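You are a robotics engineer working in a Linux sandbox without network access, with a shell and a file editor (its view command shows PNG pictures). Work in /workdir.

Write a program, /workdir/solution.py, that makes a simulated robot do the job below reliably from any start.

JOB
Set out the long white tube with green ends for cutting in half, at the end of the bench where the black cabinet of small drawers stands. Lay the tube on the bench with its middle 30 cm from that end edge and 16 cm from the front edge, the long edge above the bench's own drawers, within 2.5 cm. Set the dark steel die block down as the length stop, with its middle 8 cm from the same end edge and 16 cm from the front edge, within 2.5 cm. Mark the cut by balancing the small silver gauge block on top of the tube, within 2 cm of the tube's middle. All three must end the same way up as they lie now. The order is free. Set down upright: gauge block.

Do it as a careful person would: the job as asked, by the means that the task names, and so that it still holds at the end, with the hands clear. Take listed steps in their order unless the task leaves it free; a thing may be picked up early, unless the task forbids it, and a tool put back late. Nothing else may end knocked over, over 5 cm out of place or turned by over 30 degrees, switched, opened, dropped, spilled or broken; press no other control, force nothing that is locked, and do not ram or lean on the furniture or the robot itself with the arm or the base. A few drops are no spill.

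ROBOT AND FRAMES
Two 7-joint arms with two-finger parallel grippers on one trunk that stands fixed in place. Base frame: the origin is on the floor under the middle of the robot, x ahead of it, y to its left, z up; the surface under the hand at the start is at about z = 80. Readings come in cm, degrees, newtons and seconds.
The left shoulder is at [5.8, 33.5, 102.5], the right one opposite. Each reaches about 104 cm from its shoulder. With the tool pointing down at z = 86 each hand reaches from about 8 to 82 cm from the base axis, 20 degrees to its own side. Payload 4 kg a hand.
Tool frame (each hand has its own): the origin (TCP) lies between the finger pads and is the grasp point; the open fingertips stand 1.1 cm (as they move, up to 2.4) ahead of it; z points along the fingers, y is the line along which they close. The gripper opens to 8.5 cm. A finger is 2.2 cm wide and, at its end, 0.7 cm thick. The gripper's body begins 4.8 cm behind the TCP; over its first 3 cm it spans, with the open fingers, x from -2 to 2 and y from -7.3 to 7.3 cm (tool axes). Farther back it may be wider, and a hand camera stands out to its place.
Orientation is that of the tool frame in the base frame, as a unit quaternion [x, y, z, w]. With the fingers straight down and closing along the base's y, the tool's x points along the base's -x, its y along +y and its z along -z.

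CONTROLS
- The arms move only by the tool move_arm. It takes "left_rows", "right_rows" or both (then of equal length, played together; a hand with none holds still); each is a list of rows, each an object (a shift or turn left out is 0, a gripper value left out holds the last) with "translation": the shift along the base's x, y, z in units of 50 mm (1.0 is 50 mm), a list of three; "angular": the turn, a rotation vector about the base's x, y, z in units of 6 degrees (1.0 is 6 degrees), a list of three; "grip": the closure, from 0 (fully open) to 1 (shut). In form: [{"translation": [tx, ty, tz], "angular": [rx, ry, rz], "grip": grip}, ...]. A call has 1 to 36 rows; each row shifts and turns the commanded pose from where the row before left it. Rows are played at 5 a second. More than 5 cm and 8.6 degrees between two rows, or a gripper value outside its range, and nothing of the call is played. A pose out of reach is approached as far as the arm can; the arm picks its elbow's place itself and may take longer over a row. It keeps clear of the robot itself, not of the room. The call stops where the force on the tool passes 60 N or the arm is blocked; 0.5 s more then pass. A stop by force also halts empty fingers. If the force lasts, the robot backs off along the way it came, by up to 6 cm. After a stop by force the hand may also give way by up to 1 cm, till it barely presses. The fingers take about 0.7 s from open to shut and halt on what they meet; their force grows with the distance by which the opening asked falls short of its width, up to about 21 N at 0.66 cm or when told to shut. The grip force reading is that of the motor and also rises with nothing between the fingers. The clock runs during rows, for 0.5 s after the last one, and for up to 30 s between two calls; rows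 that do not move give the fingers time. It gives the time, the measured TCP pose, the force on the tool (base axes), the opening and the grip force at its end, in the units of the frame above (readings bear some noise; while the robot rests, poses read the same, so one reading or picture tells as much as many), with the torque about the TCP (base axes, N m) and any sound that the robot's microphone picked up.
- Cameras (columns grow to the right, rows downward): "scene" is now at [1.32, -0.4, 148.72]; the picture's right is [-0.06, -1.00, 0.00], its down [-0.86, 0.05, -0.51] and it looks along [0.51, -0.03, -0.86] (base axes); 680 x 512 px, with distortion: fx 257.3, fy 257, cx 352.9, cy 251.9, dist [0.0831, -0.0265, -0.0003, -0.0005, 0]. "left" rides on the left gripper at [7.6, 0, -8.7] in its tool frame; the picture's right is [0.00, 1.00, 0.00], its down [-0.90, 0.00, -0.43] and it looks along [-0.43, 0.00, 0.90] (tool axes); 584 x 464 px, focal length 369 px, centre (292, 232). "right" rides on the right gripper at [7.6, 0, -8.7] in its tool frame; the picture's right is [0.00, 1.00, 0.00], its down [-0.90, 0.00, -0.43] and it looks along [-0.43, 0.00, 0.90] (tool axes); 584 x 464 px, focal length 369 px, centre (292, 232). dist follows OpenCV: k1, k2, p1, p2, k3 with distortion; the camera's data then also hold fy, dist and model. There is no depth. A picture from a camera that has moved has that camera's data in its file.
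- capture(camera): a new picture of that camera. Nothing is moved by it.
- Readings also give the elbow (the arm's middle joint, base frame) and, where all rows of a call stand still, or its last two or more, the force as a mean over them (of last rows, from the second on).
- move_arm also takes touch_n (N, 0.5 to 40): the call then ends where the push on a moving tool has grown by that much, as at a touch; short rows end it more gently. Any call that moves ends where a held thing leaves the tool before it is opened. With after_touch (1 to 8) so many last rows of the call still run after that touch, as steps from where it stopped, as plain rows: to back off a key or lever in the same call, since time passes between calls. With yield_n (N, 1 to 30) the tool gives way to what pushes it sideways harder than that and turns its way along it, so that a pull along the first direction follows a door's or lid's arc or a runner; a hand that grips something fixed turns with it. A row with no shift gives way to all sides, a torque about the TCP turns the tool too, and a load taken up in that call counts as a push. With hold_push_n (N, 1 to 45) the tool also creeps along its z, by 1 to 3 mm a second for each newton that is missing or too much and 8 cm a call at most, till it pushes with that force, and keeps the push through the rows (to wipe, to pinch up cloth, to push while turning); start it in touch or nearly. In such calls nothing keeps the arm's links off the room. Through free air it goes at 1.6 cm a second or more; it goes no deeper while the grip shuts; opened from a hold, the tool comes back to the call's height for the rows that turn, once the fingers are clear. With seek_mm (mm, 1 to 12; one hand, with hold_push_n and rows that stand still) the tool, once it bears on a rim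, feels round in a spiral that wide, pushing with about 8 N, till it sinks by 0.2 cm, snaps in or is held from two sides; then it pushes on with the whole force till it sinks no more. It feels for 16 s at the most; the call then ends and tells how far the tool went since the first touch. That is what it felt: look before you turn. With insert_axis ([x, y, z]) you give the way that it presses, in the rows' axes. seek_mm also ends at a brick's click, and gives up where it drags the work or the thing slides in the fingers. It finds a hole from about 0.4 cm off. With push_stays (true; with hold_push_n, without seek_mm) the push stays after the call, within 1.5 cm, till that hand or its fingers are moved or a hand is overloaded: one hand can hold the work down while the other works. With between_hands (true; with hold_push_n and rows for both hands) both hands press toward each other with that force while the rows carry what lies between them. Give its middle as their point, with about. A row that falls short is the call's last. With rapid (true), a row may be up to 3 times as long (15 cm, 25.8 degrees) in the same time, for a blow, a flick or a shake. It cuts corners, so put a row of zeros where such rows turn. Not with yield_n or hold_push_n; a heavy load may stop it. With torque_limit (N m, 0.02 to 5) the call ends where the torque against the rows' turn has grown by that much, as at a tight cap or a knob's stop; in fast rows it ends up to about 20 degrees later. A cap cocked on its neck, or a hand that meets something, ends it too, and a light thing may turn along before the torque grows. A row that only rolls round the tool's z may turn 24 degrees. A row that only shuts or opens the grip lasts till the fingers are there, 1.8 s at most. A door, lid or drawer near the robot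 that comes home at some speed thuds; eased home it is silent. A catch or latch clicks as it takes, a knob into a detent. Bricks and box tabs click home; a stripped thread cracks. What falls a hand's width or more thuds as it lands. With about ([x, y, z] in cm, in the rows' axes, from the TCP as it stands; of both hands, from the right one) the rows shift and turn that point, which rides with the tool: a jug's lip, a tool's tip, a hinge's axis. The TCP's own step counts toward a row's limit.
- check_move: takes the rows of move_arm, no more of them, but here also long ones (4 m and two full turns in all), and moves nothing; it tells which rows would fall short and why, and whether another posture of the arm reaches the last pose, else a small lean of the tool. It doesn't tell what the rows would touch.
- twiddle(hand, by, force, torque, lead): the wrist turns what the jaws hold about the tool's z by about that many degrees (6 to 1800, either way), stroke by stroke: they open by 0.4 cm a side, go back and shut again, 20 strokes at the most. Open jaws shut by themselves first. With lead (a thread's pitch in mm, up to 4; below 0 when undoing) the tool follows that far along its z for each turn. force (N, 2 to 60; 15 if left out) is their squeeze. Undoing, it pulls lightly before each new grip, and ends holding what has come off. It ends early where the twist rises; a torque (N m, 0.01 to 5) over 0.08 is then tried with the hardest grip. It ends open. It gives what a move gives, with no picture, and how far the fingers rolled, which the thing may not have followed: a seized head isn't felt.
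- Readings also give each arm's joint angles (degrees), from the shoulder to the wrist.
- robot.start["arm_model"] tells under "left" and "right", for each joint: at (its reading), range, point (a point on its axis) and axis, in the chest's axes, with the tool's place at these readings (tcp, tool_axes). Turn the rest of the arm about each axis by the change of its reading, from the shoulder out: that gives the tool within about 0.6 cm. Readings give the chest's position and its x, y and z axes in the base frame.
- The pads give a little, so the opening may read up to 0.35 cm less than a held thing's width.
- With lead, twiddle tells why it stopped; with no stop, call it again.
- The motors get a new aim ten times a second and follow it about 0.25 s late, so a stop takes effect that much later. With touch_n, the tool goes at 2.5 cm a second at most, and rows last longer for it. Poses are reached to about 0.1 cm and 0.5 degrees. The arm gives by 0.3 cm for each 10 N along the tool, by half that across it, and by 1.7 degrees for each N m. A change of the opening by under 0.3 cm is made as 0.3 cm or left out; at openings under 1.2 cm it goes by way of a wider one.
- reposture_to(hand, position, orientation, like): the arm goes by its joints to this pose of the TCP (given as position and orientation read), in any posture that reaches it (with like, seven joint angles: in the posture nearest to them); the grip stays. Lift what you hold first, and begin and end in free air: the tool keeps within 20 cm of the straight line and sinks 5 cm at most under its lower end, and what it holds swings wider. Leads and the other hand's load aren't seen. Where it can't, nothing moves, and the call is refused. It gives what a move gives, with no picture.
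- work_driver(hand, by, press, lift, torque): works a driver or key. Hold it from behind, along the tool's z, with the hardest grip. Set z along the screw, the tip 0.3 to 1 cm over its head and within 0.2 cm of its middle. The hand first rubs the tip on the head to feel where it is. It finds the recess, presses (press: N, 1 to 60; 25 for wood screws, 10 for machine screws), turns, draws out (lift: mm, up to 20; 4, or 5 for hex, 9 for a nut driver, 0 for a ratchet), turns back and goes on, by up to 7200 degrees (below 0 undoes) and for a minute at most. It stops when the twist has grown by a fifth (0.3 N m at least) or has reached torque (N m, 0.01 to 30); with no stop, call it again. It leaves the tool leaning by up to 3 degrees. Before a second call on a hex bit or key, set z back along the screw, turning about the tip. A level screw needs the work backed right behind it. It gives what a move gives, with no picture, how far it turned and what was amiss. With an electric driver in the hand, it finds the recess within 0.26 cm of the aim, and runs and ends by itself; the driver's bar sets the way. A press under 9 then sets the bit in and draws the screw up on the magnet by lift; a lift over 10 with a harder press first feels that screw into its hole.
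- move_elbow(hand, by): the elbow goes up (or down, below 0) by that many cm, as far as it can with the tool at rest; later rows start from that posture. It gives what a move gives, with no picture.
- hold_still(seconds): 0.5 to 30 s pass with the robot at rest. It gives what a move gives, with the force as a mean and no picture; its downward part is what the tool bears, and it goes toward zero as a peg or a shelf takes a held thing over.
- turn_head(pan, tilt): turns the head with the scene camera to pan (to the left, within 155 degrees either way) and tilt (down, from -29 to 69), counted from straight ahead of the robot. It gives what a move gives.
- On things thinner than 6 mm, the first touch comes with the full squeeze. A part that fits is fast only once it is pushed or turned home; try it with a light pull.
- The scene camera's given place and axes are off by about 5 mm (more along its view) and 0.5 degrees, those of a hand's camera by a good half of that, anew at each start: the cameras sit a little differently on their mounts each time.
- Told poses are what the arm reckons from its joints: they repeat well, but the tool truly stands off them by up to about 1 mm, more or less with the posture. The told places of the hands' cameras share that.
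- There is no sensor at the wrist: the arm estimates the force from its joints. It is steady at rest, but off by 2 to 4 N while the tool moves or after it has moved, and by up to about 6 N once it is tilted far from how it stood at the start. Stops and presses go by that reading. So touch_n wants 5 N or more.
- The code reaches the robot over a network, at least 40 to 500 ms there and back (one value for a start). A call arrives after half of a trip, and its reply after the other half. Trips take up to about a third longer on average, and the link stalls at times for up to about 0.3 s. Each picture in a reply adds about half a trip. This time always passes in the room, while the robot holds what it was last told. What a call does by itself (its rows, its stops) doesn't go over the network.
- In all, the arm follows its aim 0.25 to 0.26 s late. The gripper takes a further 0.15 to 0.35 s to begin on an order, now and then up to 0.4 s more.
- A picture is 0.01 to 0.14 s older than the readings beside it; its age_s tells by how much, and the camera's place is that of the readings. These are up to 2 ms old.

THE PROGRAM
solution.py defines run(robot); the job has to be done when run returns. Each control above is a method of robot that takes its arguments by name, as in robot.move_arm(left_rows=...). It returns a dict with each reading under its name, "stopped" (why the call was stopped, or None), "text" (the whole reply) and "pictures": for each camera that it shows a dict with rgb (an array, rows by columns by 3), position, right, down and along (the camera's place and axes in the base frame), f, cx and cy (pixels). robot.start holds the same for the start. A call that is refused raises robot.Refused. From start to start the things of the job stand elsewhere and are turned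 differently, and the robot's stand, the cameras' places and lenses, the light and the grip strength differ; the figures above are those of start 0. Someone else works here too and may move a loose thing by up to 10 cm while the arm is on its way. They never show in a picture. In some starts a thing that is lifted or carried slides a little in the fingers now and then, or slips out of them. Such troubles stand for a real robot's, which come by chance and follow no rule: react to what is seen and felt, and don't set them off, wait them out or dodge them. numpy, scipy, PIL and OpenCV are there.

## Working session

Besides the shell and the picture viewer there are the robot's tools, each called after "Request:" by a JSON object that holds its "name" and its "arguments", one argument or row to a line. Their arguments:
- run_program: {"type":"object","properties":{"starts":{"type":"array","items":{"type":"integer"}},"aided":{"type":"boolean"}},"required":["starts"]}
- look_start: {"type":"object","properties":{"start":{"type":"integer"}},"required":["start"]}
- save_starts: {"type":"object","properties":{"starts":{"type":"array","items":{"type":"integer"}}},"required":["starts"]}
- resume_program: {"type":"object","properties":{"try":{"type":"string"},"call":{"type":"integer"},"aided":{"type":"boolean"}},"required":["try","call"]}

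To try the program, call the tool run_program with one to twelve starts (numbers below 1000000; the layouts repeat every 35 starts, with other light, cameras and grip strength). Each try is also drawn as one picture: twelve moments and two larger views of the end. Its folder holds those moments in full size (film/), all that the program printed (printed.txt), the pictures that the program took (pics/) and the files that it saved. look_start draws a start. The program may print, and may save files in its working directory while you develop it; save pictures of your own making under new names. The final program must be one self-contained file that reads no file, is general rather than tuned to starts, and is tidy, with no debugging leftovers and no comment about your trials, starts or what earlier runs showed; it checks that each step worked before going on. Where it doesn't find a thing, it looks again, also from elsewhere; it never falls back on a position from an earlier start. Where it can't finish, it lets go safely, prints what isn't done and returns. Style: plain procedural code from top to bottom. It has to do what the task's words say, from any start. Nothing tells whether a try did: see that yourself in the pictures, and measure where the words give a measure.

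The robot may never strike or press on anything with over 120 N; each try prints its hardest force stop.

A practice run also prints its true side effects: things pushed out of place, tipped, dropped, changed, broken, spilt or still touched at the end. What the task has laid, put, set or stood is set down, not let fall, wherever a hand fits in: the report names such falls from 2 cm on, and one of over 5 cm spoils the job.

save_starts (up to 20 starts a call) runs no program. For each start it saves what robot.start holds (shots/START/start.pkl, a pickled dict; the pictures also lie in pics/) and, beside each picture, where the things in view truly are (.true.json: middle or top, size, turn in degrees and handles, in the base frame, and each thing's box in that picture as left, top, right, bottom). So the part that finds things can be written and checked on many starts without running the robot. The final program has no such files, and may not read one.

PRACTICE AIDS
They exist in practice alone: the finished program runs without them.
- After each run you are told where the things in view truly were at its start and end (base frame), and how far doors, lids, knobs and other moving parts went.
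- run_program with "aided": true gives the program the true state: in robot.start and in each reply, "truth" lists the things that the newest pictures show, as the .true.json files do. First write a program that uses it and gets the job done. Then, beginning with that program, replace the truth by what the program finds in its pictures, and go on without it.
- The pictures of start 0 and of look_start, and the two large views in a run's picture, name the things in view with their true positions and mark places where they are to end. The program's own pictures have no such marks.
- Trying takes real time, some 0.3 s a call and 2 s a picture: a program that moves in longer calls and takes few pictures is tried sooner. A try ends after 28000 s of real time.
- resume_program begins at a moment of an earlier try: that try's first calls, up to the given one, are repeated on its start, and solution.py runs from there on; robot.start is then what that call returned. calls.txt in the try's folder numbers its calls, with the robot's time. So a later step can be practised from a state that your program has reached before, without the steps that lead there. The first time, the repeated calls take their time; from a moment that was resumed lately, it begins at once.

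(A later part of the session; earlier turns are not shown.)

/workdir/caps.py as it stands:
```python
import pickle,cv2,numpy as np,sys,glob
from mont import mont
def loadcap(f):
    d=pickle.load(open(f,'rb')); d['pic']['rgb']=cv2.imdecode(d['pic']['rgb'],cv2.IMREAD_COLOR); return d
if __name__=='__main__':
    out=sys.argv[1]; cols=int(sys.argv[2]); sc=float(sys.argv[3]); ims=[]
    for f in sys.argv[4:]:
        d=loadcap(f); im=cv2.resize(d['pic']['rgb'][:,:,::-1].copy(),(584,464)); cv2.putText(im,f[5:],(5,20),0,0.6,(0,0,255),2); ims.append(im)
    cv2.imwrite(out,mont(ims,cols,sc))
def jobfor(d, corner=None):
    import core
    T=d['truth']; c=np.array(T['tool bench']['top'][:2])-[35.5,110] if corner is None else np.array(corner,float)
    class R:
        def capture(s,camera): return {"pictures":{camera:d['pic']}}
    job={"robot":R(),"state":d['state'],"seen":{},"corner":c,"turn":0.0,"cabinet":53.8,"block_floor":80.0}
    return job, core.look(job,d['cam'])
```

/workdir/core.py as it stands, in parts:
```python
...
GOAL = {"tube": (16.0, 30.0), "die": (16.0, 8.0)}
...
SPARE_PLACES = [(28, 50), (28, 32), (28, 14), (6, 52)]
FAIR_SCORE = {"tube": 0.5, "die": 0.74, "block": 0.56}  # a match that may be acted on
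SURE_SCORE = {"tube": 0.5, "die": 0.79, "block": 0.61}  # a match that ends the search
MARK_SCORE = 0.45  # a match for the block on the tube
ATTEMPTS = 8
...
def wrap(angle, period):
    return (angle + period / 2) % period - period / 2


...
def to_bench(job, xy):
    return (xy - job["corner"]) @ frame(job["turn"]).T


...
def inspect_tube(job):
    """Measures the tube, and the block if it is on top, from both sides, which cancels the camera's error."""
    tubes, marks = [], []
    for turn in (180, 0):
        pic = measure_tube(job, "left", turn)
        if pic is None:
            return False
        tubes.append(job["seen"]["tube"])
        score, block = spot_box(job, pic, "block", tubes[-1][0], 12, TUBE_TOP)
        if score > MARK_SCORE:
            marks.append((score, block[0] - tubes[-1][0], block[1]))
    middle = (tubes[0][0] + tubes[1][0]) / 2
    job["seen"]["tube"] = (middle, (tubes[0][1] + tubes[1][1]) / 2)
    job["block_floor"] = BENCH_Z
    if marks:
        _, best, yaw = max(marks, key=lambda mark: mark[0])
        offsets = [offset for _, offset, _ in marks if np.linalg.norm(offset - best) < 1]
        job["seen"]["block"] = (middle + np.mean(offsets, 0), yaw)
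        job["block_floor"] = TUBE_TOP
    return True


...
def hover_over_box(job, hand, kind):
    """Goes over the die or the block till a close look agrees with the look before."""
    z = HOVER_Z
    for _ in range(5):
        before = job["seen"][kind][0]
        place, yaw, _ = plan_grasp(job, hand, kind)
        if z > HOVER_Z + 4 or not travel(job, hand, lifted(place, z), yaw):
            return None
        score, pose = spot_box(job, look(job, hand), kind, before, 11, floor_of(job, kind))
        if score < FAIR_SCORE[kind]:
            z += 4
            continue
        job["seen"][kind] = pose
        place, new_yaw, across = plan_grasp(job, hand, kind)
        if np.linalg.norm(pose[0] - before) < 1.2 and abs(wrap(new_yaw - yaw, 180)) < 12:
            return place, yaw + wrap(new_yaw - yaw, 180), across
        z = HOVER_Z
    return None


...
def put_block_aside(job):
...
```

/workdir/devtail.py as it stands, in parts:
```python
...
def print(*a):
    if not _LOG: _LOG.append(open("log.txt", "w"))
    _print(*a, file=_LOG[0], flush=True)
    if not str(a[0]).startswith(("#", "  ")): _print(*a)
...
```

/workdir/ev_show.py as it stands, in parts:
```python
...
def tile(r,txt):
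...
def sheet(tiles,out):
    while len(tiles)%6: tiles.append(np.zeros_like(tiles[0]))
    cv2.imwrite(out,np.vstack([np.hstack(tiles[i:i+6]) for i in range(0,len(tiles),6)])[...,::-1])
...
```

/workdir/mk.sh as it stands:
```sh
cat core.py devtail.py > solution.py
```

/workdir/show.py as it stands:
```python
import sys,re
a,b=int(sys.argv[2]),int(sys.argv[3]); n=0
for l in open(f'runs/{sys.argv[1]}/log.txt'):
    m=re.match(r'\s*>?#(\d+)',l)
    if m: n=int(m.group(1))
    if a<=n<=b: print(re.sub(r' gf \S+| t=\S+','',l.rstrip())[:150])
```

Request:
{"name": "run_program", "arguments": {
  "starts": [25,26,28,29,31,32],
  "aided": true
}}

```text
start 25: the program ran to its end; ended at 172 s after 80 calls; force stops 0; side effects: none; picture: runs/012_start25/film.png
truly, at the start (base frame, cm): shipping tube middle [60.1, -5.7, 80.7], turned 90.0 degrees; crimp die middle [53.0, -25.3, 81.9], turned 161.0 degrees; gauge block middle [54.3, 26.1, 81.0], turned -109.0 degrees; top right small parts cabinet drawer middle [86.5, -14.5, 104.8], slid to 0.0 (shut 0.0, open 12.5); second right small parts cabinet drawer middle [86.5, -14.5, 97.5], slid to 0.0 (shut 0.0, open 12.5); third right small parts cabinet drawer middle [86.5, -14.5, 90.2], slid to 0.0 (shut 0.0, open 12.5); top third small parts cabinet drawer middle [86.5, -4.8, 104.8], slid to 0.0 (shut 0.0, open 12.5); second third small parts cabinet drawer middle [86.5, -4.8, 97.5], slid to 0.0 (shut 0.0, open 12.5); top left small parts cabinet drawer middle [86.5, 14.6, 104.8], slid to 0.0 (shut 0.0, open 12.5); top second small parts cabinet drawer middle [86.5, 4.9, 104.8], slid to 0.0 (shut 0.0, open 12.5); third third small parts cabinet drawer middle [86.5, -4.8, 90.2], slid to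 0.0 (shut 0.0, open 12.5); bottom right small parts cabinet drawer middle [86.5, -14.5, 82.9], slid to 0.0 (shut 0.0, open 12.5); second left small parts cabinet drawer middle [86.5, 14.6, 97.5], slid to 0.0 (shut 0.0, open 12.5); second second small parts cabinet drawer middle [86.5, 4.9, 97.5], slid to 0.0 (shut 0.0, open 12.5); tool bench upper drawer middle [44.4, -3.0, 64.1], slid to 0.0 (shut 0.0, open 33.6); rag middle [60.1, 39.5, 80.2], its own corners [[70.8, 36.8, 80.1], [70.7, 36.9, 80.3], [51.2, 33.7, 80.3], [51.1, 33.5, 80.1]], 59% lying open
truly, at the end (base frame, cm): shipping tube middle [40.9, 0.2, 80.7], turned 90.0 degrees; crimp die middle [41.0, -21.6, 81.9], turned 179.0 degrees; gauge block middle [40.9, 0.0, 82.4], turned -90.0 degrees; tweezers middle [40.6, 50.0, 80.5], turned -90.0 degrees; demagnetiser run button middle [62.2, 50.8, 86.8], slid to -0.0 (shut 0.0, open 0.4); rag middle [60.1, 39.5, 80.2], its own corners [[70.8, 36.8, 80.1], [70.7, 36.9, 80.3], [51.2, 33.7, 80.3], [51.1, 33.5, 80.1]], 59% lying open; press punch middle [44.0, 69.7, 80.9], turned -90.0 degrees; demagnetiser power switch middle [61.7, 71.8, 86.2], turned to 0.0 degrees (shut 0.0, open 90.0)
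truly, parts that move: top right small parts cabinet drawer slides from 0 (shut) to 125 (open) mm: 0 at the start, 0 to 0 on the way, 0 at the end; second right small parts cabinet drawer slides from 0 (shut) to 125 (open) mm: 0 at the start, 0 to 0 on the way, 0 at the end; third right small parts cabinet drawer slides from 0 (shut) to 125 (open) mm: 0 at the start, 0 to 0 on the way, 0 at the end; top third small parts cabinet drawer slides from 0 (shut) to 125 (open) mm: 0 at the start, 0 to 0 on the way, 0 at the end; second third small parts cabinet drawer slides from 0 (shut) to 125 (open) mm: 0 at the start, 0 to 0 on the way, 0 at the end; top left small parts cabinet drawer slides from 0 (shut) to 125 (open) mm: 0 at the start, 0 to 0 on the way, 0 at the end; top second small parts cabinet drawer slides from 0 (shut) to 125 (open) mm: 0 at the start, 0 to 0 on the way, 0 at the end; third third small parts cabinet drawer slides from 0 (shut) to 125 (open) mm: 0 at the start, 0 to 0 on the way, 0 at the end
All three things are in place.

start 26: the program ran to its end; ended at 237 s after 119 calls; force stops 0; side effects: none; picture: runs/012_start26/film.png
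truly, at the start (base frame, cm): shipping tube middle [61.0, -4.7, 80.7], turned 90.0 degrees; crimp die middle [52.8, -25.6, 81.9], turned -111.0 degrees; gauge block middle [51.1, 20.3, 81.0], turned -179.0 degrees; top second small parts cabinet drawer middle [86.5, 4.9, 104.8], slid to 0.0 (shut 0.0, open 12.5); second second small parts cabinet drawer middle [86.5, 4.9, 97.5], slid to 0.0 (shut 0.0, open 12.5); tool bench upper drawer middle [44.4, -3.0, 64.1], slid to 0.0 (shut 0.0, open 33.6); top third small parts cabinet drawer middle [86.5, -4.9, 104.8], slid to 0.0 (shut 0.0, open 12.5); rag middle [60.1, 39.5, 80.2], its own corners [[70.8, 36.8, 80.1], [70.7, 36.9, 80.3], [51.2, 33.7, 80.3], [51.1, 33.5, 80.1]], 59% lying open; second third small parts cabinet drawer middle [86.5, -4.9, 97.5], slid to 0.0 (shut 0.0, open 12.5); third second small parts cabinet drawer middle [86.5, 4.9, 90.2], slid to 0.0 (shut 0.0, open 12.5); oil can middle [80.0, 30.0, 89.3], turned -90.0 degrees
truly, at the end (base frame, cm): shipping tube middle [41.2, 0.3, 80.7], turned 90.0 degrees; crimp die middle [41.2, -21.9, 81.9], turned -90.0 degrees; gauge block middle [41.2, 0.4, 82.4], turned -90.0 degrees; tweezers middle [41.3, 50.0, 80.5], turned -90.0 degrees; demagnetiser run button middle [62.2, 50.8, 86.8], slid to -0.0 (shut 0.0, open 0.4); rag middle [60.1, 39.5, 80.2], its own corners [[70.8, 36.8, 80.1], [70.7, 36.9, 80.3], [51.2, 33.7, 80.3], [51.1, 33.5, 80.1]], 59% lying open; press punch middle [44.0, 69.7, 80.9], turned -90.0 degrees; demagnetiser power switch middle [61.8, 71.8, 86.2], turned to 0.0 degrees (shut 0.0, open 90.0)
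truly, parts that move: top second small parts cabinet drawer slides from 0 (shut) to 125 (open) mm: 0 at the start, 0 to 0 on the way, 0 at the end; second second small parts cabinet drawer slides from 0 (shut) to 125 (open) mm: 0 at the start, 0 to 0 on the way, 0 at the end; tool bench upper drawer slides from 0 (shut) to 336 (open) mm: 0 at the start, 0 to 0 on the way, 0 at the end; top third small parts cabinet drawer slides from 0 (shut) to 125 (open) mm: 0 at the start, 0 to 0 on the way, 0 at the end; second third small parts cabinet drawer slides from 0 (shut) to 125 (open) mm: 0 at the start, 0 to 0 on the way, 0 at the end; third second small parts cabinet drawer slides from 0 (shut) to 125 (open) mm: 0 at the start, 0 to 0 on the way, 0 at the end; demagnetiser run button slides from 0 (shut) to 4 (open) mm: -0 at the start, -0 to -0 on the way, -0 at the end; top right small parts cabinet drawer slides from 0 (shut) to 125 (open) mm: 0 at the start, 0 to 0 on the way, 0 at the end
All three things are in place.

start 28: the program ran to its end; ended at 163 s after 75 calls; force stops 0; side effects: none; picture: runs/012_start28/film.png
truly, at the start (base frame, cm): shipping tube middle [61.0, -6.2, 80.7], turned 90.0 degrees; crimp die middle [52.7, -18.8, 81.9], turned 159.0 degrees; gauge block middle [51.7, 29.0, 81.0], turned -150.0 degrees; top right small parts cabinet drawer middle [86.5, -14.5, 104.8], slid to 0.0 (shut 0.0, open 12.5); second right small parts cabinet drawer middle [86.5, -14.5, 97.5], slid to 0.0 (shut 0.0, open 12.5); rag middle [60.1, 39.5, 80.2], its own corners [[70.8, 36.8, 80.1], [70.7, 36.9, 80.3], [51.2, 33.7, 80.3], [51.1, 33.5, 80.1]], 59% lying open; top third small parts cabinet drawer middle [86.5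, -4.8, 104.8], slid to 0.0 (shut 0.0, open 12.5); third right small parts cabinet drawer middle [86.5, -14.5, 90.2], slid to 0.0 (shut 0.0, open 12.5); second third small parts cabinet drawer middle [86.5, -4.8, 97.5], slid to 0.0 (shut 0.0, open 12.5); third third small parts cabinet drawer middle [86.5, -4.8, 90.2], slid to 0.0 (shut 0.0, open 12.5); top left small parts cabinet drawer middle [86.5, 14.6, 104.8], slid to 0.0 (shut 0.0, open 12.5); bottom right small parts cabinet drawer middle [86.5, -14.5, 82.9], slid to 0.0 (shut 0.0, open 12.5); second left small parts cabinet drawer middle [86.5, 14.6, 97.5], slid to 0.0 (shut 0.0, open 12.5); oil can middle [80.0, 30.1, 89.3], turned -90.0 degrees; tweezers middle [40.8, 50.0, 80.5], turned -90.0 degrees; top second small parts cabinet drawer middle [86.5, 4.9, 104.8], slid to 0.0 (shut 0.0, open 12.5)
truly, at the end (base frame, cm): shipping tube middle [40.7, 0.1, 80.7], turned 91.0 degrees; crimp die middle [40.6, -22.0, 81.9], turned -179.0 degrees; gauge block middle [40.7, -0.3, 82.4], turned -89.0 degrees; tweezers middle [40.8, 50.0, 80.5], turned -90.0 degrees; demagnetiser run button middle [62.2, 50.8, 86.8], slid to -0.0 (shut 0.0, open 0.4); rag middle [60.1, 39.5, 80.2], its own corners [[70.8, 36.8, 80.1], [70.7, 36.9, 80.3], [51.2, 33.7, 80.3], [51.1, 33.5, 80.1]], 59% lying open; press punch middle [44.0, 69.7, 80.9], turned -90.0 degrees
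truly, parts that move: top right small parts cabinet drawer slides from 0 (shut) to 125 (open) mm: 0 at the start, 0 to 0 on the way, 0 at the end; second right small parts cabinet drawer slides from 0 (shut) to 125 (open) mm: 0 at the start, 0 to 0 on the way, 0 at the end; top third small parts cabinet drawer slides from 0 (shut) to 125 (open) mm: 0 at the start, 0 to 0 on the way, 0 at the end; third right small parts cabinet drawer slides from 0 (shut) to 125 (open) mm: 0 at the start, 0 to 0 on the way, 0 at the end; second third small parts cabinet drawer slides from 0 (shut) to 125 (open) mm: 0 at the start, 0 to 0 on the way, 0 at the end; third third small parts cabinet drawer slides from 0 (shut) to 125 (open) mm: 0 at the start, 0 to 0 on the way, 0 at the end; top left small parts cabinet drawer slides from 0 (shut) to 125 (open) mm: 0 at the start, 0 to 0 on the way, 0 at the end; bottom right small parts cabinet drawer slides from 0 (shut) to 125 (open) mm: 0 at the start, 0 to 0 on the way, 0 at the end
All three things are in place.

start 29: the program ran to its end; ended at 179 s after 84 calls; force stops 0; side effects: none; picture: runs/012_start29/film.png
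truly, at the start (base frame, cm): shipping tube middle [66.8, -4.5, 80.7], turned 90.0 degrees; crimp die middle [54.1, -17.7, 81.9], turned 179.0 degrees; gauge block middle [52.1, 29.0, 81.0], turned -52.0 degrees; top right small parts cabinet drawer middle [86.5, -14.5, 104.8], slid to 0.0 (shut 0.0, open 12.5); second right small parts cabinet drawer middle [86.5, -14.5, 97.5], slid to 0.0 (shut 0.0, open 12.5); rag middle [60.1, 39.5, 80.2], its own corners [[70.8, 36.8, 80.1], [70.7, 36.9, 80.3], [51.2, 33.7, 80.3], [51.1, 33.5, 80.1]], 59% lying open; third right small parts cabinet drawer middle [86.5, -14.5, 90.2], slid to 0.0 (shut 0.0, open 12.5); top third small parts cabinet drawer middle [86.5, -4.8, 104.8], slid to 0.0 (shut 0.0, open 12.5); second third small parts cabinet drawer middle [86.5, -4.8, 97.5], slid to 0.0 (shut 0.0, open 12.5)
truly, at the end (base frame, cm): shipping tube middle [40.6, 0.1, 80.7], turned 90.0 degrees; crimp die middle [40.8, -21.6, 81.9], turned 180.0 degrees; gauge block middle [40.6, -0.1, 82.4], turned -91.0 degrees; tweezers middle [39.6, 51.9, 80.5], turned -90.0 degrees; demagnetiser run button middle [62.2, 50.8, 86.8], slid to -0.0 (shut 0.0, open 0.4); rag middle [60.1, 39.5, 80.2], its own corners [[70.8, 36.8, 80.1], [70.7, 36.9, 80.3], [51.2, 33.7, 80.3], [51.1, 33.5, 80.1]], 59% lying open; press punch middle [44.0, 69.7, 80.9], turned -90.0 degrees
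truly, parts that move: top right small parts cabinet drawer slides from 0 (shut) to 125 (open) mm: 0 at the start, 0 to 0 on the way, 0 at the end; second right small parts cabinet drawer slides from 0 (shut) to 125 (open) mm: 0 at the start, 0 to 0 on the way, 0 at the end; third right small parts cabinet drawer slides from 0 (shut) to 125 (open) mm: 0 at the start, 0 to 0 on the way, 0 at the end; top third small parts cabinet drawer slides from 0 (shut) to 125 (open) mm: 0 at the start, 0 to 0 on the way, 0 at the end; second third small parts cabinet drawer slides from 0 (shut) to 125 (open) mm: 0 at the start, 0 to 0 on the way, 0 at the end; demagnetiser run button slides from 0 (shut) to 4 (open) mm: -0 at the start, -0 to -0 on the way, -0 at the end; tool bench upper drawer slides from 0 (shut) to 336 (open) mm: 0 at the start, 0 to 0 on the way, 0 at the end; third third small parts cabinet drawer slides from 0 (shut) to 125 (open) mm: 0 at the start, 0 to 0 on the way, 0 at the end
All three things are in place.

start 31: the program ran to its end; ended at 244 s after 111 calls; force stops 0; side effects: none; picture: runs/012_start31/film.png
truly, at the start (base frame, cm): shipping tube middle [63.0, -6.2, 80.7], turned 90.0 degrees; crimp die middle [55.5, -19.9, 81.9], turned 106.0 degrees; gauge block middle [55.1, 22.4, 81.0], turned -61.0 degrees; rag middle [60.1, 39.5, 80.2], its own corners [[70.8, 36.8, 80.1], [70.7, 36.9, 80.3], [51.2, 33.7, 80.3], [51.1, 33.5, 80.1]], 59% lying open; top right small parts cabinet drawer middle [86.5, -14.5, 104.8], slid to 0.0 (shut 0.0, open 12.5); second right small parts cabinet drawer middle [86.5, -14.5, 97.5], slid to 0.0 (shut 0.0, open 12.5); top left small parts cabinet drawer middle [86.5,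 14.6, 104.8], slid to 0.0 (shut 0.0, open 12.5); tool bench upper drawer middle [44.4, -3.0, 64.1], slid to 0.0 (shut 0.0, open 33.6); second left small parts cabinet drawer middle [86.5, 14.6, 97.5], slid to 0.0 (shut 0.0, open 12.5); top second small parts cabinet drawer middle [86.5, 4.9, 104.8], slid to 0.0 (shut 0.0, open 12.5); second second small parts cabinet drawer middle [86.5, 4.9, 97.5], slid to 0.0 (shut 0.0, open 12.5); oil can middle [80.0, 30.1, 89.3], turned -90.0 degrees; third right small parts cabinet drawer middle [86.5, -14.5, 90.2], slid to 0.0 (shut 0.0, open 12.5); top third small parts cabinet drawer middle [86.5, -4.8, 104.8], slid to 0.0 (shut 0.0, open 12.5); third left small parts cabinet drawer middle [86.5, 14.6, 90.2], slid to 0.0 (shut 0.0, open 12.5); second third small parts cabinet drawer middle [86.5, -4.8, 97.5], slid to 0.0 (shut 0.0, open 12.5)
truly, at the end (base frame, cm): shipping tube middle [41.2, 0.2, 80.7], turned 90.0 degrees; crimp die middle [41.4, -21.7, 81.9], turned 90.0 degrees; gauge block middle [41.3, 0.6, 82.4], turned -90.0 degrees; tweezers middle [39.6, 48.8, 80.5], turned -90.0 degrees; demagnetiser run button middle [62.2, 50.8, 86.8], slid to -0.0 (shut 0.0, open 0.4); rag middle [60.1, 39.5, 80.2], its own corners [[70.8, 36.8, 80.1], [70.7, 36.9, 80.3], [51.2, 33.7, 80.3], [51.1, 33.5, 80.1]], 59% lying open; press punch middle [44.0, 69.7, 80.9], turned -90.0 degrees; demagnetiser power switch middle [61.7, 71.8, 86.2], turned to 0.0 degrees (shut 0.0, open 90.0)
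truly, parts that move: top right small parts cabinet drawer slides from 0 (shut) to 125 (open) mm: 0 at the start, 0 to 0 on the way, 0 at the end; second right small parts cabinet drawer slides from 0 (shut) to 125 (open) mm: 0 at the start, 0 to 0 on the way, 0 at the end; top left small parts cabinet drawer slides from 0 (shut) to 125 (open) mm: 0 at the start, 0 to 0 on the way, 0 at the end; tool bench upper drawer slides from 0 (shut) to 336 (open) mm: 0 at the start, 0 to 0 on the way, 0 at the end; second left small parts cabinet drawer slides from 0 (shut) to 125 (open) mm: 0 at the start, 0 to 0 on the way, 0 at the end; top second small parts cabinet drawer slides from 0 (shut) to 125 (open) mm: 0 at the start, 0 to 0 on the way, 0 at the end; second second small parts cabinet drawer slides from 0 (shut) to 125 (open) mm: 0 at the start, 0 to 0 on the way, 0 at the end; third right small parts cabinet drawer slides from 0 (shut) to 125 (open) mm: 0 at the start, 0 to 0 on the way, 0 at the end
All three things are in place.

start 32: the program ran to its end; ended at 154 s after 75 calls; force stops 0; side effects: none; picture: runs/012_start32/film.png
truly, at the start (base frame, cm): shipping tube middle [62.8, 0.3, 80.7], turned 90.0 degrees; tool bench top [55.5, 85.0, 80.0], turned 90.0 degrees; crimp die middle [46.7, -18.1, 81.9], turned -28.0 degrees; gauge block middle [50.5, 25.2, 81.0], turned -115.0 degrees; top right small parts cabinet drawer middle [81.5, -9.5, 104.8], slid to 0.0 (shut 0.0, open 12.5); second right small parts cabinet drawer middle [81.5, -9.5, 97.5], slid to 0.0 (shut 0.0, open 12.5); third right small parts cabinet drawer middle [81.5, -9.5, 90.2], slid to 0.0 (shut 0.0, open 12.5); top left small parts cabinet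 drawer middle [81.5, 19.6, 104.8], slid to 0.0 (shut 0.0, open 12.5); top second small parts cabinet drawer middle [81.5, 9.9, 104.8], slid to 0.0 (shut 0.0, open 12.5); second left small parts cabinet drawer middle [81.5, 19.6, 97.5], slid to 0.0 (shut 0.0, open 12.5); top third small parts cabinet drawer middle [81.5, 0.2, 104.8], slid to 0.0 (shut 0.0, open 12.5); bottom right small parts cabinet drawer middle [81.5, -9.5, 82.9], slid to 0.0 (shut 0.0, open 12.5); second second small parts cabinet drawer middle [81.5, 9.9, 97.5], slid to 0.0 (shut 0.0, open 12.5); second third small parts cabinet drawer middle [81.5, 0.2, 97.5], slid to 0.0 (shut 0.0, open 12.5); rag middle [55.1, 44.5, 80.2], its own corners [[65.8, 41.8, 80.1], [65.7, 41.9, 80.3], [46.2, 38.7, 80.3], [46.1, 38.5, 80.1]], 59% lying open; third third small parts cabinet drawer middle [81.5, 0.2, 90.2], slid to 0.0 (shut 0.0, open 12.5)
truly, at the end (base frame, cm): shipping tube middle [35.9, 5.1, 80.7], turned 90.0 degrees; tool bench top [55.5, 85.0, 80.0], turned 90.0 degrees; crimp die middle [36.0, -17.2, 81.9], turned 0.0 degrees; gauge block middle [36.1, 5.2, 82.4], turned -91.0 degrees; tweezers middle [33.1, 55.0, 80.5], turned -90.0 degrees; demagnetiser run button middle [57.2, 55.8, 86.8], slid to -0.0 (shut 0.0, open 0.4); rag middle [55.1, 44.5, 80.2], its own corners [[65.8, 41.8, 80.1], [65.7, 41.9, 80.3], [46.2, 38.7, 80.3], [46.1, 38.5, 80.1]], 59% lying open; press punch middle [39.0, 74.7, 80.9], turned -90.0 degrees
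truly, parts that move: top right small parts cabinet drawer slides from 0 (shut) to 125 (open) mm: 0 at the start, 0 to 0 on the way, 0 at the end; second right small parts cabinet drawer slides from 0 (shut) to 125 (open) mm: 0 at the start, 0 to 0 on the way, 0 at the end; third right small parts cabinet drawer slides from 0 (shut) to 125 (open) mm: 0 at the start, 0 to 0 on the way, 0 at the end; top left small parts cabinet drawer slides from 0 (shut) to 125 (open) mm: 0 at the start, 0 to 0 on the way, 0 at the end; top second small parts cabinet drawer slides from 0 (shut) to 125 (open) mm: 0 at the start, 0 to 0 on the way, 0 at the end; second left small parts cabinet drawer slides from 0 (shut) to 125 (open) mm: 0 at the start, 0 to 0 on the way, 0 at the end; top third small parts cabinet drawer slides from 0 (shut) to 125 (open) mm: 0 at the start, 0 to 0 on the way, 0 at the end; bottom right small parts cabinet drawer slides from 0 (shut) to 125 (open) mm: 0 at the start, 0 to 0 on the way, 0 at the end
All three things are in place.
```

```bash
cd /workdir; python summ.py '012*'
```

```text
012_start25 calls 80 picks 3 | All three things are in place. | #31 tube moved [-4.8  5.5  0. ]; #32 pick False | die [0.96, 0.95, 0.96, 0.95, 0.96] block [0.72, 0.33, 0.32, 0.72, 0.89, 0.67, 0.77, 0.71, 0.75]
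012_start26 calls 119 picks 6 | All three things are in place. | #36 SLIP; #37 carry False; #44 tube moved [ 5. -6.  0.]; #47 pick False; #56 SLIP; #57 carry False; #85 SLIP; #86 carry False | die [0.89, 0.91, 0.89, 0.89, 0.88] block [0.78, 0.26, 0.24, 0.66, 0.78, 0.3, 0.19, 0.71, 0.57, 0.63, 0.62, 0.68, 0.71]
012_start28 calls 75 picks 3 | All three things are in place. |  | die [0.89, 0.88, 0.9, 0.88, 0.89] block [0.82, 0.34, 0.33, 0.64, 0.78, 0.67, 0.78, 0.75, 0.75]
012_start29 calls 84 picks 3 | All three things are in place. |  | die [0.92, 0.91, 0.91, 0.89, 0.91] block [0.67, 0.15, 0.25, 0.71, 0.74, 0.46, 0.67, 0.5, 0.54]
012_start31 calls 111 picks 5 | All three things are in place. | #36 SLIP; #37 carry False; #65 SLIP; #66 carry False; #76 block moved [5.2 0.  0. ]; #79 pick False | die [0.94, 0.94, 0.91, 0.94, 0.94] block [0.71, 0.21, 0.24, 0.65, 0.7, 0.26, 0.28, 0.68, 0.73, 0.26, 0.27, 0.78, 0.78, 0.65, 0.76, 0.58]
012_start32 calls 75 picks 3 | All three things are in place. |  | die [0.93, 0.91, 0.94, 0.91, 0.9] block [0.74, 0.24, 0.2, 0.74, 0.85, 0.67, 0.65, 0.64, 0.76]
```

```bash
cd /workdir && python show.py 012_start25 27 35 | cut -c1-150; echo; python show.py 012_start26 36 48 | cut -c1-150; echo; python show.py 012_start31 74 80 | cut -c1-150; python show.py 012_start29 68 84 | grep spot_box | cut -c1-150
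```

```text
#27 right n=6  [48.0, -5.31, 102.98] w 8.51 F [0.7, 1.0, -1.6]
  >#28 spot_tube [59.93 -5.36] -89.9 err [-0.17  0.34] 0.1
#29 right n=5  [59.98, -5.33, 92.49] w 8.51 F [1.8, 1.1, -0.4]
  >#30 spot_tube [60.  -5.4] -89.9 err [-0.1  0.3] 0.1
#31 right n=13  [59.95, -5.53, 88.43] w 8.51 F [2.6, 1.4, 0.0]
   TRUE shipping tube [55.3, -0.2, 80.7] 92.0 tilt 0 [80.0, 81.4]
  >#32 pick False
#33 right n=14  [48.07, -5.39, 103.04] w 8.51 F [1.7, 1.8, -1.3]
  >#34 spot_tube [55.15  0.15] 92.0 err [-0.15  0.35] 0.0
#35 right n=4  [55.24, 0.14, 92.44] w 8.51 F [2.1, 0.3, -0.3]

#36 right n=19  [59.09, -4.24, 84.39] w 0.0 F [-2.2, 0.0, -1.2] stopped in row 7 (right hand): the held thing left the tool; the comma
#37 right n=3  [59.09, -4.2, 88.57] w 0.0 F [-2.6, 0.6, 0.9]
  >#37 carry False
#38 right n=13  [57.16, -4.25, 102.94] w 8.52 F [-1.4, -1.3, 1.6]
  >#39 spot_tube [61.56 -5.09] 90.6 err [ 0.26 -0.39] 0.6
#40 right n=4  [61.56, -5.06, 92.5] w 8.52 F [-0.1, -0.8, 2.4]
  >#41 spot_tube [61.54 -5.06] 90.6 err [ 0.24 -0.36] 0.6
#42 right n=13  [61.54, -5.08, 88.46] w 8.52 F [-0.5, -0.8, 1.6]
#44 right n=12 {'touch_n': 6.0} [61.57, -5.05, 82.64] w 4.64 F [-0.5, -0.4, 1.0]
   TRUE shipping tube [66.3, -10.7, 80.7] 90.0 tilt 0 [80.0, 81.4]
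#45 right n=1  [61.58, -5.05, 82.63] w 0.0 F [-0.3, -0.5, 0.5]
#46 right n=1  [61.58, -5.05, 82.63] w 4.6 F [-0.4, -0.5, 0.6]
   TRUE shipping tube [66.4, -10.7, 80.7] 90.0 tilt 0 [80.0, 81.4]
#47 right n=4  [61.49, -5.06, 88.56] w 4.6 F [-2.2, -0.2, 0.7]
  >#47 pick False
#48 right n=13  [49.54, -5.1, 103.0] w 8.48 F [-0.5, -1.4, -0.5]

#74 left n=17  [55.28, 22.35, 88.52] w 8.52 F [1.6, -0.2, 1.0]
  >#75 spot_box block [55.66 22.35] 114.0 err [ 0.36 -0.15] -3.0 score 0.73
#76 left n=12 {'touch_n': 6.0} [55.68, 22.37, 82.7] w 4.25 F [1.6, 1.2, 1.5]
   TRUE gauge block [60.5, 22.5, 81.0] -63.0 tilt 0 [80.0, 82.0]
#77 left n=1  [55.67, 22.37, 82.7] w 0.0 F [1.6, 1.2, 1.5]
#78 left n=1  [55.68, 22.37, 82.7] w 4.25 F [1.7, 1.2, 1.4]
   TRUE gauge block [60.6, 22.5, 81.0] -63.0 tilt 0 [80.0, 82.0]
#79 left n=4  [55.7, 22.34, 88.51] w 4.25 F [1.1, -0.6, -0.5]
  >#79 pick False
#80 left n=10  [41.35, 0.39, 92.51] w 8.52 F [2.5, 1.8, 0.7]
  >#71 spot_box block [40.48 -0.19] 92.0 err [-0.12 -0.09] 3.0 score 0.46
  >#73 spot_box block [40.64 -0.07] 89.0 err [0.04 0.03] 0.0 score 0.67
  >#76 spot_box die [ 40.55 -21.35] 0.0 err [-0.25  0.25] 0.0 score 0.91
  >#81 spot_box block [40.37 -0.14] 90.0 err [-0.23 -0.04] 1.0 score 0.50
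  >#83 spot_box block [ 4.065e+01 -4.000e-02] 89.0 err [0.05 0.06] 0.0 score 0.54
```

```bash
cd /workdir && grep -n "score 0.57" runs/012_start26/log.txt | cut -c1-120; python - <<'E'
import re
from ev_show import *
T=[]
for run,pat in [('012_start26','score 0.57'),('012_start26','score 0.62'),('012_start29','score 0.46'),('012_start29','score 0.50'),('012_start28','score 0.64'),('012_start31','score 0.58')]:
    l=[x for x in open(f'runs/{run}/log.txt') if pat in x and 'block' in x][0]
    m=re.match(r'\s+>#(\d+) spot_box (\w+) \[(.*?)\] (\S+) err',l)
    f=f'runs/{run}/cap_{int(m.group(1)):03d}.pkl'; d=loadcap(f); z=d['state']['left_position'][2]
    T.append(tile(dict(f=f,pose=(np.array([float(x) for x in m.group(3).split()]),float(m.group(4))),floor=d['truth']['gauge block']['foot_top_z'][0],z=z),pat[6:]))
sheet(T,'view/false.png')
E
```

```text
129:  >#95 spot_box block [49.98 16.2 ] 20.0 err [-0.02  0.1 ] 0.0 score 0.57Traceback (most recent call last):
  File "<stdin>", line 8, in <module>
  File "/workdir/ev_show.py", line 10, in tile
    cor=np.array(d['truth']['tool bench']['top'][:2])-[35.5,110]
                 ~~~~~~~~~~^^^^^^^^^^^^^^
KeyError: 'tool bench'
```

View /workdir/view/false.png

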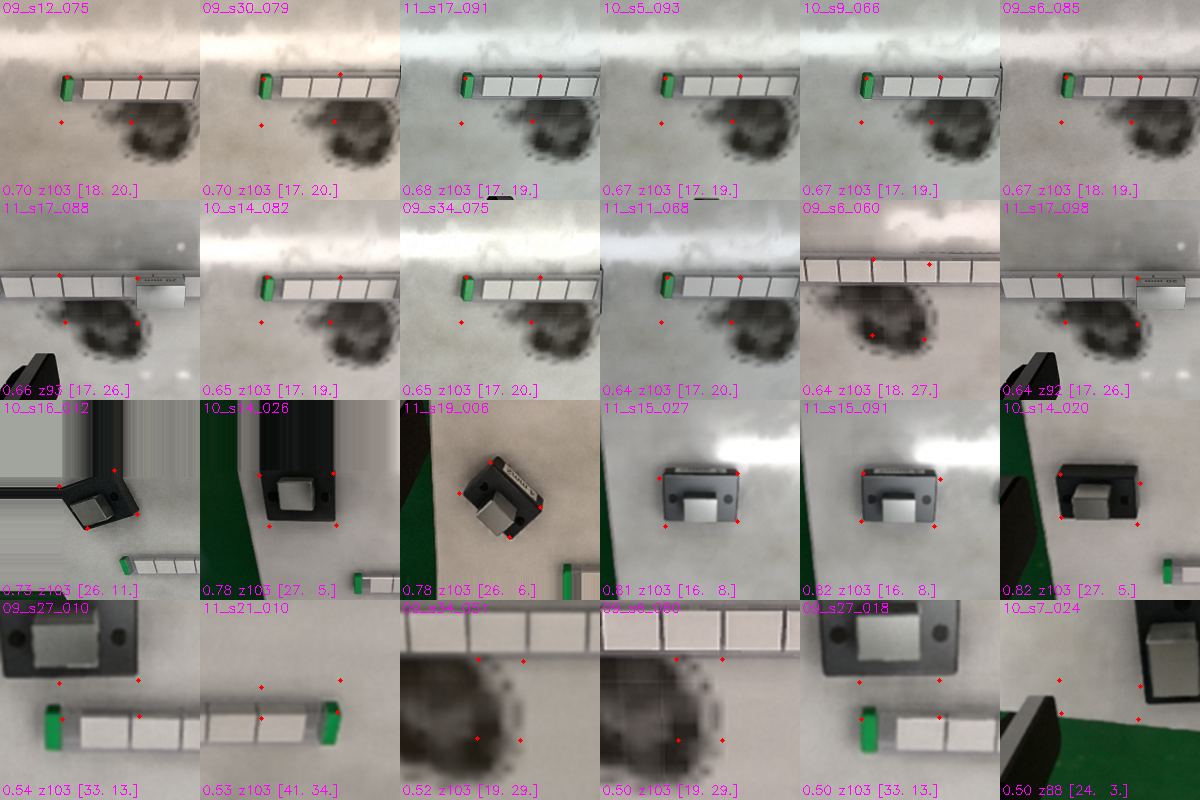

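```bash
cd /workdir && sed -i "s/cor=np.array(d\['truth'\]\['tool bench'\]\['top'\]\[:2\])-\[35.5,110\]/cor=0/" ev_show.py && python - <<'E'
import re
from ev_show import *
T=[]
for run,pat in [('012_start26','score 0.57'),('012_start26','score 0.62'),('012_start29','score 0.46'),('012_start29','score 0.50'),('012_start28','score 0.64'),('012_start31','score 0.58')]:
    l=[x for x in open(f'runs/{run}/log.txt') if pat in x and 'block' in x][0]
    m=re.match(r'\s+>#(\d+) spot_box (\w+) \[(.*?)\] (\S+) err',l)
    f=f'runs/{run}/cap_{int(m.group(1)):03d}.pkl'; d=loadcap(f); z=d['state']['left_position'][2]
    T.append(tile(dict(f=f,pose=(np.array([float(x) for x in m.group(3).split()]),float(m.group(4))),floor=d['truth']['gauge block']['foot_top_z'][0],z=z),pat[6:]))
sheet(T,'view/weak.png')
E
```

```text
(no output)
```

View /workdir/view/weak.png

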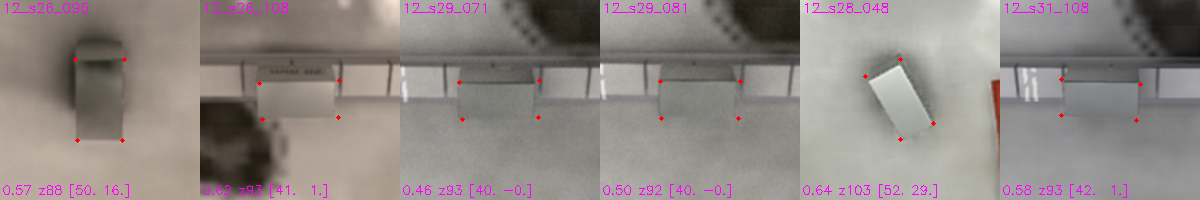

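```bash
cd /workdir && python - <<'E'
s=open('core.py').read()
def rep(a,b):
    global s
    assert s.count(a)==1,a
    s=s.replace(a,b)
rep('MARK_SCORE = 0.45  # a match for the block on the tube','WEAK_SCORE = 0.42  # a match that will do where the thing is expected')
rep('if score > MARK_SCORE:','if score > WEAK_SCORE:')
rep('''        if score < FAIR_SCORE[kind]:
            z += 4
            continue
''','''        agrees = score > WEAK_SCORE and np.linalg.norm(pose[0] - before) < 1.2
        if score < FAIR_SCORE[kind] and not agrees:
            z += 4
            continue
''')
rep('''        if np.linalg.norm(pose[0] - before) < 1.2 and abs(wrap(new_yaw - yaw, 180)) < 12:''','''        if agrees and abs(wrap(new_yaw - yaw, 180)) < 12:''')
open('core.py','w').write(s)
import re,ast
t=ast.parse(s)
names=[n.name for n in t.body if isinstance(n,(ast.FunctionDef,ast.ClassDef))]+[x.id for n in t.body if isinstance(n,ast.Assign) for x in n.targets]
print('unused:',[n for n in names if len(re.findall(r'\b'+n+r'\b',s))<2], 'max line',max(map(len,s.split('\n'))))
E
sh mk.sh
```

```text
unused: ['run'] max line 118
```

```bash
cd /workdir && cat > stress.py <<'E'

# ---- throwaway: wrong aims, to exercise the recovery branches
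_S = {"first": True, "carry": 0, "marked": False}
_set_out, _carry, _mark = set_out, carry, mark_cut
def set_out(job, kind):
    if _S["first"]:
        _S["first"] = False
        keep = list(SPARE_PLACES); SPARE_PLACES[:] = [(20, 38)]
        for _ in range(3):
            put_block_aside(job)
            if np.linalg.norm(to_bench(job, job["seen"]["block"][0]) - (20, 38)) < 2: break
        SPARE_PLACES[:] = keep; GOAL["tube"] = (20.0, 33.0)
        print("# STRESS block put in the way")
    return _set_out(job, kind)
def carry(job, goal, yaw):
    if job["held"]["kind"] == "block" and np.allclose(goal, job["seen"]["tube"][0]):
        _S["carry"] += 1
        if _S["carry"] == 1: goal = goal + [-3.2, 0]; print("# STRESS miss")
        if _S["carry"] == 2: goal = goal + [0, 3.0]; print("# STRESS off centre")
    return _carry(job, goal, yaw)
def mark_cut(job):
    r = _mark(job)
    if r and not _S["marked"]:
        _S["marked"] = True; GOAL["tube"] = (16.0, 30.0); print("# STRESS tube goal changed")
    return r
E
cat core.py devtail.py stress.py > solution.py; python -c "import solution"
```

```text
(no output)
```

Request:
{"name": "run_program", "arguments": {
  "starts": [28,21],
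  "aided": true
}}

```text
start 28: the program ran to its end; ended at 429 s after 198 calls; force stops 0; side effects: none; picture: runs/013_start28/film.png
truly, at the start (base frame, cm): shipping tube middle [61.0, -6.2, 80.7], turned 90.0 degrees; crimp die middle [52.7, -18.8, 81.9], turned 159.0 degrees; gauge block middle [51.7, 29.0, 81.0], turned -150.0 degrees; top right small parts cabinet drawer middle [86.5, -14.5, 104.8], slid to 0.0 (shut 0.0, open 12.5); second right small parts cabinet drawer middle [86.5, -14.5, 97.5], slid to 0.0 (shut 0.0, open 12.5); rag middle [60.1, 39.5, 80.2], its own corners [[70.8, 36.8, 80.1], [70.7, 36.9, 80.3], [51.2, 33.7, 80.3], [51.1, 33.5, 80.1]], 59% lying open; top third small parts cabinet drawer middle [86.5, -4.8, 104.8], slid to 0.0 (shut 0.0, open 12.5); third right small parts cabinet drawer middle [86.5, -14.5, 90.2], slid to 0.0 (shut 0.0, open 12.5); second third small parts cabinet drawer middle [86.5, -4.8, 97.5], slid to 0.0 (shut 0.0, open 12.5); third third small parts cabinet drawer middle [86.5, -4.8, 90.2], slid to 0.0 (shut 0.0, open 12.5); top left small parts cabinet drawer middle [86.5, 14.6, 104.8], slid to 0.0 (shut 0.0, open 12.5); bottom right small parts cabinet drawer middle [86.5, -14.5, 82.9], slid to 0.0 (shut 0.0, open 12.5); second left small parts cabinet drawer middle [86.5, 14.6, 97.5], slid to 0.0 (shut 0.0, open 12.5); oil can middle [80.0, 30.1, 89.3], turned -90.0 degrees; tweezers middle [40.8, 50.0, 80.5], turned -90.0 degrees; top second small parts cabinet drawer middle [86.5, 4.9, 104.8], slid to 0.0 (shut 0.0, open 12.5)
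truly, at the end (base frame, cm): shipping tube middle [40.6, 0.0, 80.7], turned 91.0 degrees; crimp die middle [40.7, -22.1, 81.9], turned -180.0 degrees; gauge block middle [40.7, -0.2, 82.4], turned -89.0 degrees; tweezers middle [40.8, 50.0, 80.5], turned -90.0 degrees; demagnetiser run button middle [62.2, 50.8, 86.8], slid to -0.0 (shut 0.0, open 0.4); rag middle [60.1, 39.5, 80.2], its own corners [[70.8, 36.8, 80.1], [70.7, 36.9, 80.3], [51.2, 33.7, 80.3], [51.1, 33.5, 80.1]], 59% lying open; press punch middle [44.0, 69.7, 80.9], turned -90.0 degrees
truly, parts that move: top right small parts cabinet drawer slides from 0 (shut) to 125 (open) mm: 0 at the start, 0 to 0 on the way, 0 at the end; second right small parts cabinet drawer slides from 0 (shut) to 125 (open) mm: 0 at the start, 0 to 0 on the way, 0 at the end; top third small parts cabinet drawer slides from 0 (shut) to 125 (open) mm: 0 at the start, 0 to 0 on the way, 0 at the end; third right small parts cabinet drawer slides from 0 (shut) to 125 (open) mm: 0 at the start, 0 to 0 on the way, 0 at the end; second third small parts cabinet drawer slides from 0 (shut) to 125 (open) mm: 0 at the start, 0 to 0 on the way, 0 at the end; third third small parts cabinet drawer slides from 0 (shut) to 125 (open) mm: 0 at the start, 0 to 0 on the way, 0 at the end; top left small parts cabinet drawer slides from 0 (shut) to 125 (open) mm: 0 at the start, 0 to 0 on the way, 0 at the end; bottom right small parts cabinet drawer slides from 0 (shut) to 125 (open) mm: 0 at the start, 0 to 0 on the way, 0 at the end
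All three things are in place.

start 21: the program ran to its end; ended at 480 s after 201 calls; force stops 0; side effects: none; picture: runs/013_start21/film.png
truly, at the start (base frame, cm): shipping tube middle [63.4, -1.9, 80.7], turned 90.0 degrees; tool bench top [55.5, 85.0, 80.0], turned 90.0 degrees; crimp die middle [46.4, -16.5, 81.9], turned 35.0 degrees; gauge block middle [45.1, 22.1, 81.0], turned 133.0 degrees; top right small parts cabinet drawer middle [81.5, -9.5, 104.8], slid to 0.0 (shut 0.0, open 12.5); second right small parts cabinet drawer middle [81.5, -9.5, 97.5], slid to 0.0 (shut 0.0, open 12.5); top left small parts cabinet drawer middle [81.5, 19.6, 104.8], slid to 0.0 (shut 0.0, open 12.5); third right small parts cabinet drawer middle [81.5, -9.5, 90.2], slid to 0.0 (shut 0.0, open 12.5); top second small parts cabinet drawer middle [81.5, 9.9, 104.8], slid to 0.0 (shut 0.0, open 12.5); second left small parts cabinet drawer middle [81.5, 19.6, 97.5], slid to 0.0 (shut 0.0, open 12.5); second second small parts cabinet drawer middle [81.5, 9.9, 97.5], slid to 0.0 (shut 0.0, open 12.5); top third small parts cabinet drawer middle [81.5, 0.2, 104.8], slid to 0.0 (shut 0.0, open 12.5); second third small parts cabinet drawer middle [81.5, 0.2, 97.5], slid to 0.0 (shut 0.0, open 12.5); bottom right small parts cabinet drawer middle [81.5, -9.5, 82.9], slid to 0.0 (shut 0.0, open 12.5); rag middle [55.1, 44.5, 80.2], its own corners [[65.8, 41.8, 80.1], [65.7, 41.9, 80.3], [46.2, 38.7, 80.3], [46.1, 38.5, 80.1]], 59% lying open; third left small parts cabinet drawer middle [81.5, 19.6, 90.2], slid to 0.0 (shut 0.0, open 12.5)
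truly, at the end (base frame, cm): shipping tube middle [36.0, 4.7, 80.7], turned 90.0 degrees; tool bench top [55.5, 85.0, 80.0], turned 90.0 degrees; crimp die middle [35.7, -16.9, 81.9], turned 0.0 degrees; gauge block middle [36.1, 4.7, 82.4], turned 90.0 degrees; tweezers middle [34.6, 56.8, 80.5], turned -90.0 degrees; demagnetiser run button middle [57.2, 55.8, 86.8], slid to -0.0 (shut 0.0, open 0.4); rag middle [55.1, 44.5, 80.2], its own corners [[65.8, 41.8, 80.1], [65.7, 41.9, 80.3], [46.2, 38.7, 80.3], [46.1, 38.5, 80.1]], 59% lying open; press punch middle [39.0, 74.7, 80.9], turned -90.0 degrees
truly, parts that move: top right small parts cabinet drawer slides from 0 (shut) to 125 (open) mm: 0 at the start, 0 to 0 on the way, 0 at the end; second right small parts cabinet drawer slides from 0 (shut) to 125 (open) mm: 0 at the start, 0 to 0 on the way, 0 at the end; top left small parts cabinet drawer slides from 0 (shut) to 125 (open) mm: 0 at the start, 0 to 0 on the way, 0 at the end; third right small parts cabinet drawer slides from 0 (shut) to 125 (open) mm: 0 at the start, 0 to 0 on the way, 0 at the end; top second small parts cabinet drawer slides from 0 (shut) to 125 (open) mm: 0 at the start, 0 to 0 on the way, 0 at the end; second left small parts cabinet drawer slides from 0 (shut) to 125 (open) mm: 0 at the start, 0 to 0 on the way, 0 at the end; second second small parts cabinet drawer slides from 0 (shut) to 125 (open) mm: 0 at the start, 0 to 0 on the way, 0 at the end; top third small parts cabinet drawer slides from 0 (shut) to 125 (open) mm: 0 at the start, 0 to 0 on the way, 0 at the end
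All three things are in place.
```

```bash
cd /workdir && for r in 013_start28 013_start21; do echo $r; grep -E "STRESS|pick (True|False)|lower |carry False|TRUE gauge.*tilt [1-9]|inspect_tube False|left the tool" runs/$r/log.txt | sed 's/  >#//' | cut -c1-40 | tr '\n' ';'; echo; done; grep -h "TRUE gauge" runs/013_start28/log.txt | awk '{print $4,$5,$6,$7}' | uniq | tr '\n' ' '
```

```text
013_start28
21 pick False;29 pick True;   TRUE gauge block [44.5, 8.1, 82.7] -1;31 lower True;# STRESS block put in the way;40 pick True;42 lower True;55 pick True;   TRUE gauge block [52.2, 20.0, 82.7] -;57 lower True;68 pick True;71 lower True;87 pick True;   TRUE gauge block [49.2, 3.0, 82.7] -8;# STRESS miss;   TRUE gauge block [41.4, 2.9, 84.1] -8;91 lower False;   TRUE gauge block [49.1, 3.0, 81.0] -8;93 lower True;110 pick True;   TRUE gauge block [49.1, 3.1, 82.8] -8;# STRESS off centre;114 lower True;125 pick True;   TRUE gauge block [44.6, 3.1, 84.2] -8;129 lower True;# STRESS tube goal changed;145 pick True;147 lower True;158 pick True;161 lower True;177 pick True;181 lower True;
013_start21
21 pick False;27 pick True;   TRUE gauge block [40.2, 13.0, 82.7] 1;29 lower True;# STRESS block put in the way;38 pick True;40 lower True;53 pick True;55 lower True;78 pick True;81 lower True;96 pick True;# STRESS miss;100 lower False;102 lower True;115 pick True;   TRUE gauge block [44.6, 7.6, 82.7] 90;# STRESS off centre;119 lower True;130 pick True;   TRUE gauge block [39.9, 7.6, 84.1] 90;   TRUE gauge block [40.1, 7.8, 82.4] 90;134 lower True;# STRESS tube goal changed;150 pick True;152 lower True;162 pick True;165 lower True;180 pick True;   TRUE gauge block [36.1, 4.7, 84.2] 90;184 lower True;
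[51.7, 29.0, 81.0] -150.0 [45.4, 25.8, 81.0] -151.0 [45.5, 25.7, 81.0] -151.0 [44.5, 8.1, 82.7] -151.0 [44.5, 8.1, 81.0] -151.0 [44.6, 8.0, 81.0] -152.0 [52.2, 20.0, 82.7] -152.0 [52.3, 20.0, 81.0] -152.0 [52.4, 19.8, 81.0] -151.0 [49.2, 3.0, 82.7] -89.0 [41.4, 2.9, 84.1] -89.0 [41.4, 2.9, 81.8] -89.0 [49.1, 3.1, 84.0] -89.0 [49.1, 3.0, 81.0] -89.0 [49.1, 3.0, 81.0] -88.0 [49.1, 3.1, 82.8] -89.0 [44.6, 6.0, 84.2] -89.0 [44.6, 6.0, 82.4] -89.0 [44.6, 6.0, 82.4] -90.0 [44.6, 3.1, 84.2] -89.0 [44.5, 3.2, 84.1] -89.0 [44.6, 3.1, 82.4] -89.0 [44.7, 3.1, 82.4] -87.0 [52.4, 20.4, 82.6] -87.0 [52.4, 20.4, 81.0] -87.0 [52.3, 20.4, 81.0] -87.0 [45.1, -0.2, 82.6] -90.0 [40.7, -0.2, 84.1] -89.0 [40.7, -0.2, 82.4] -89.0 
```

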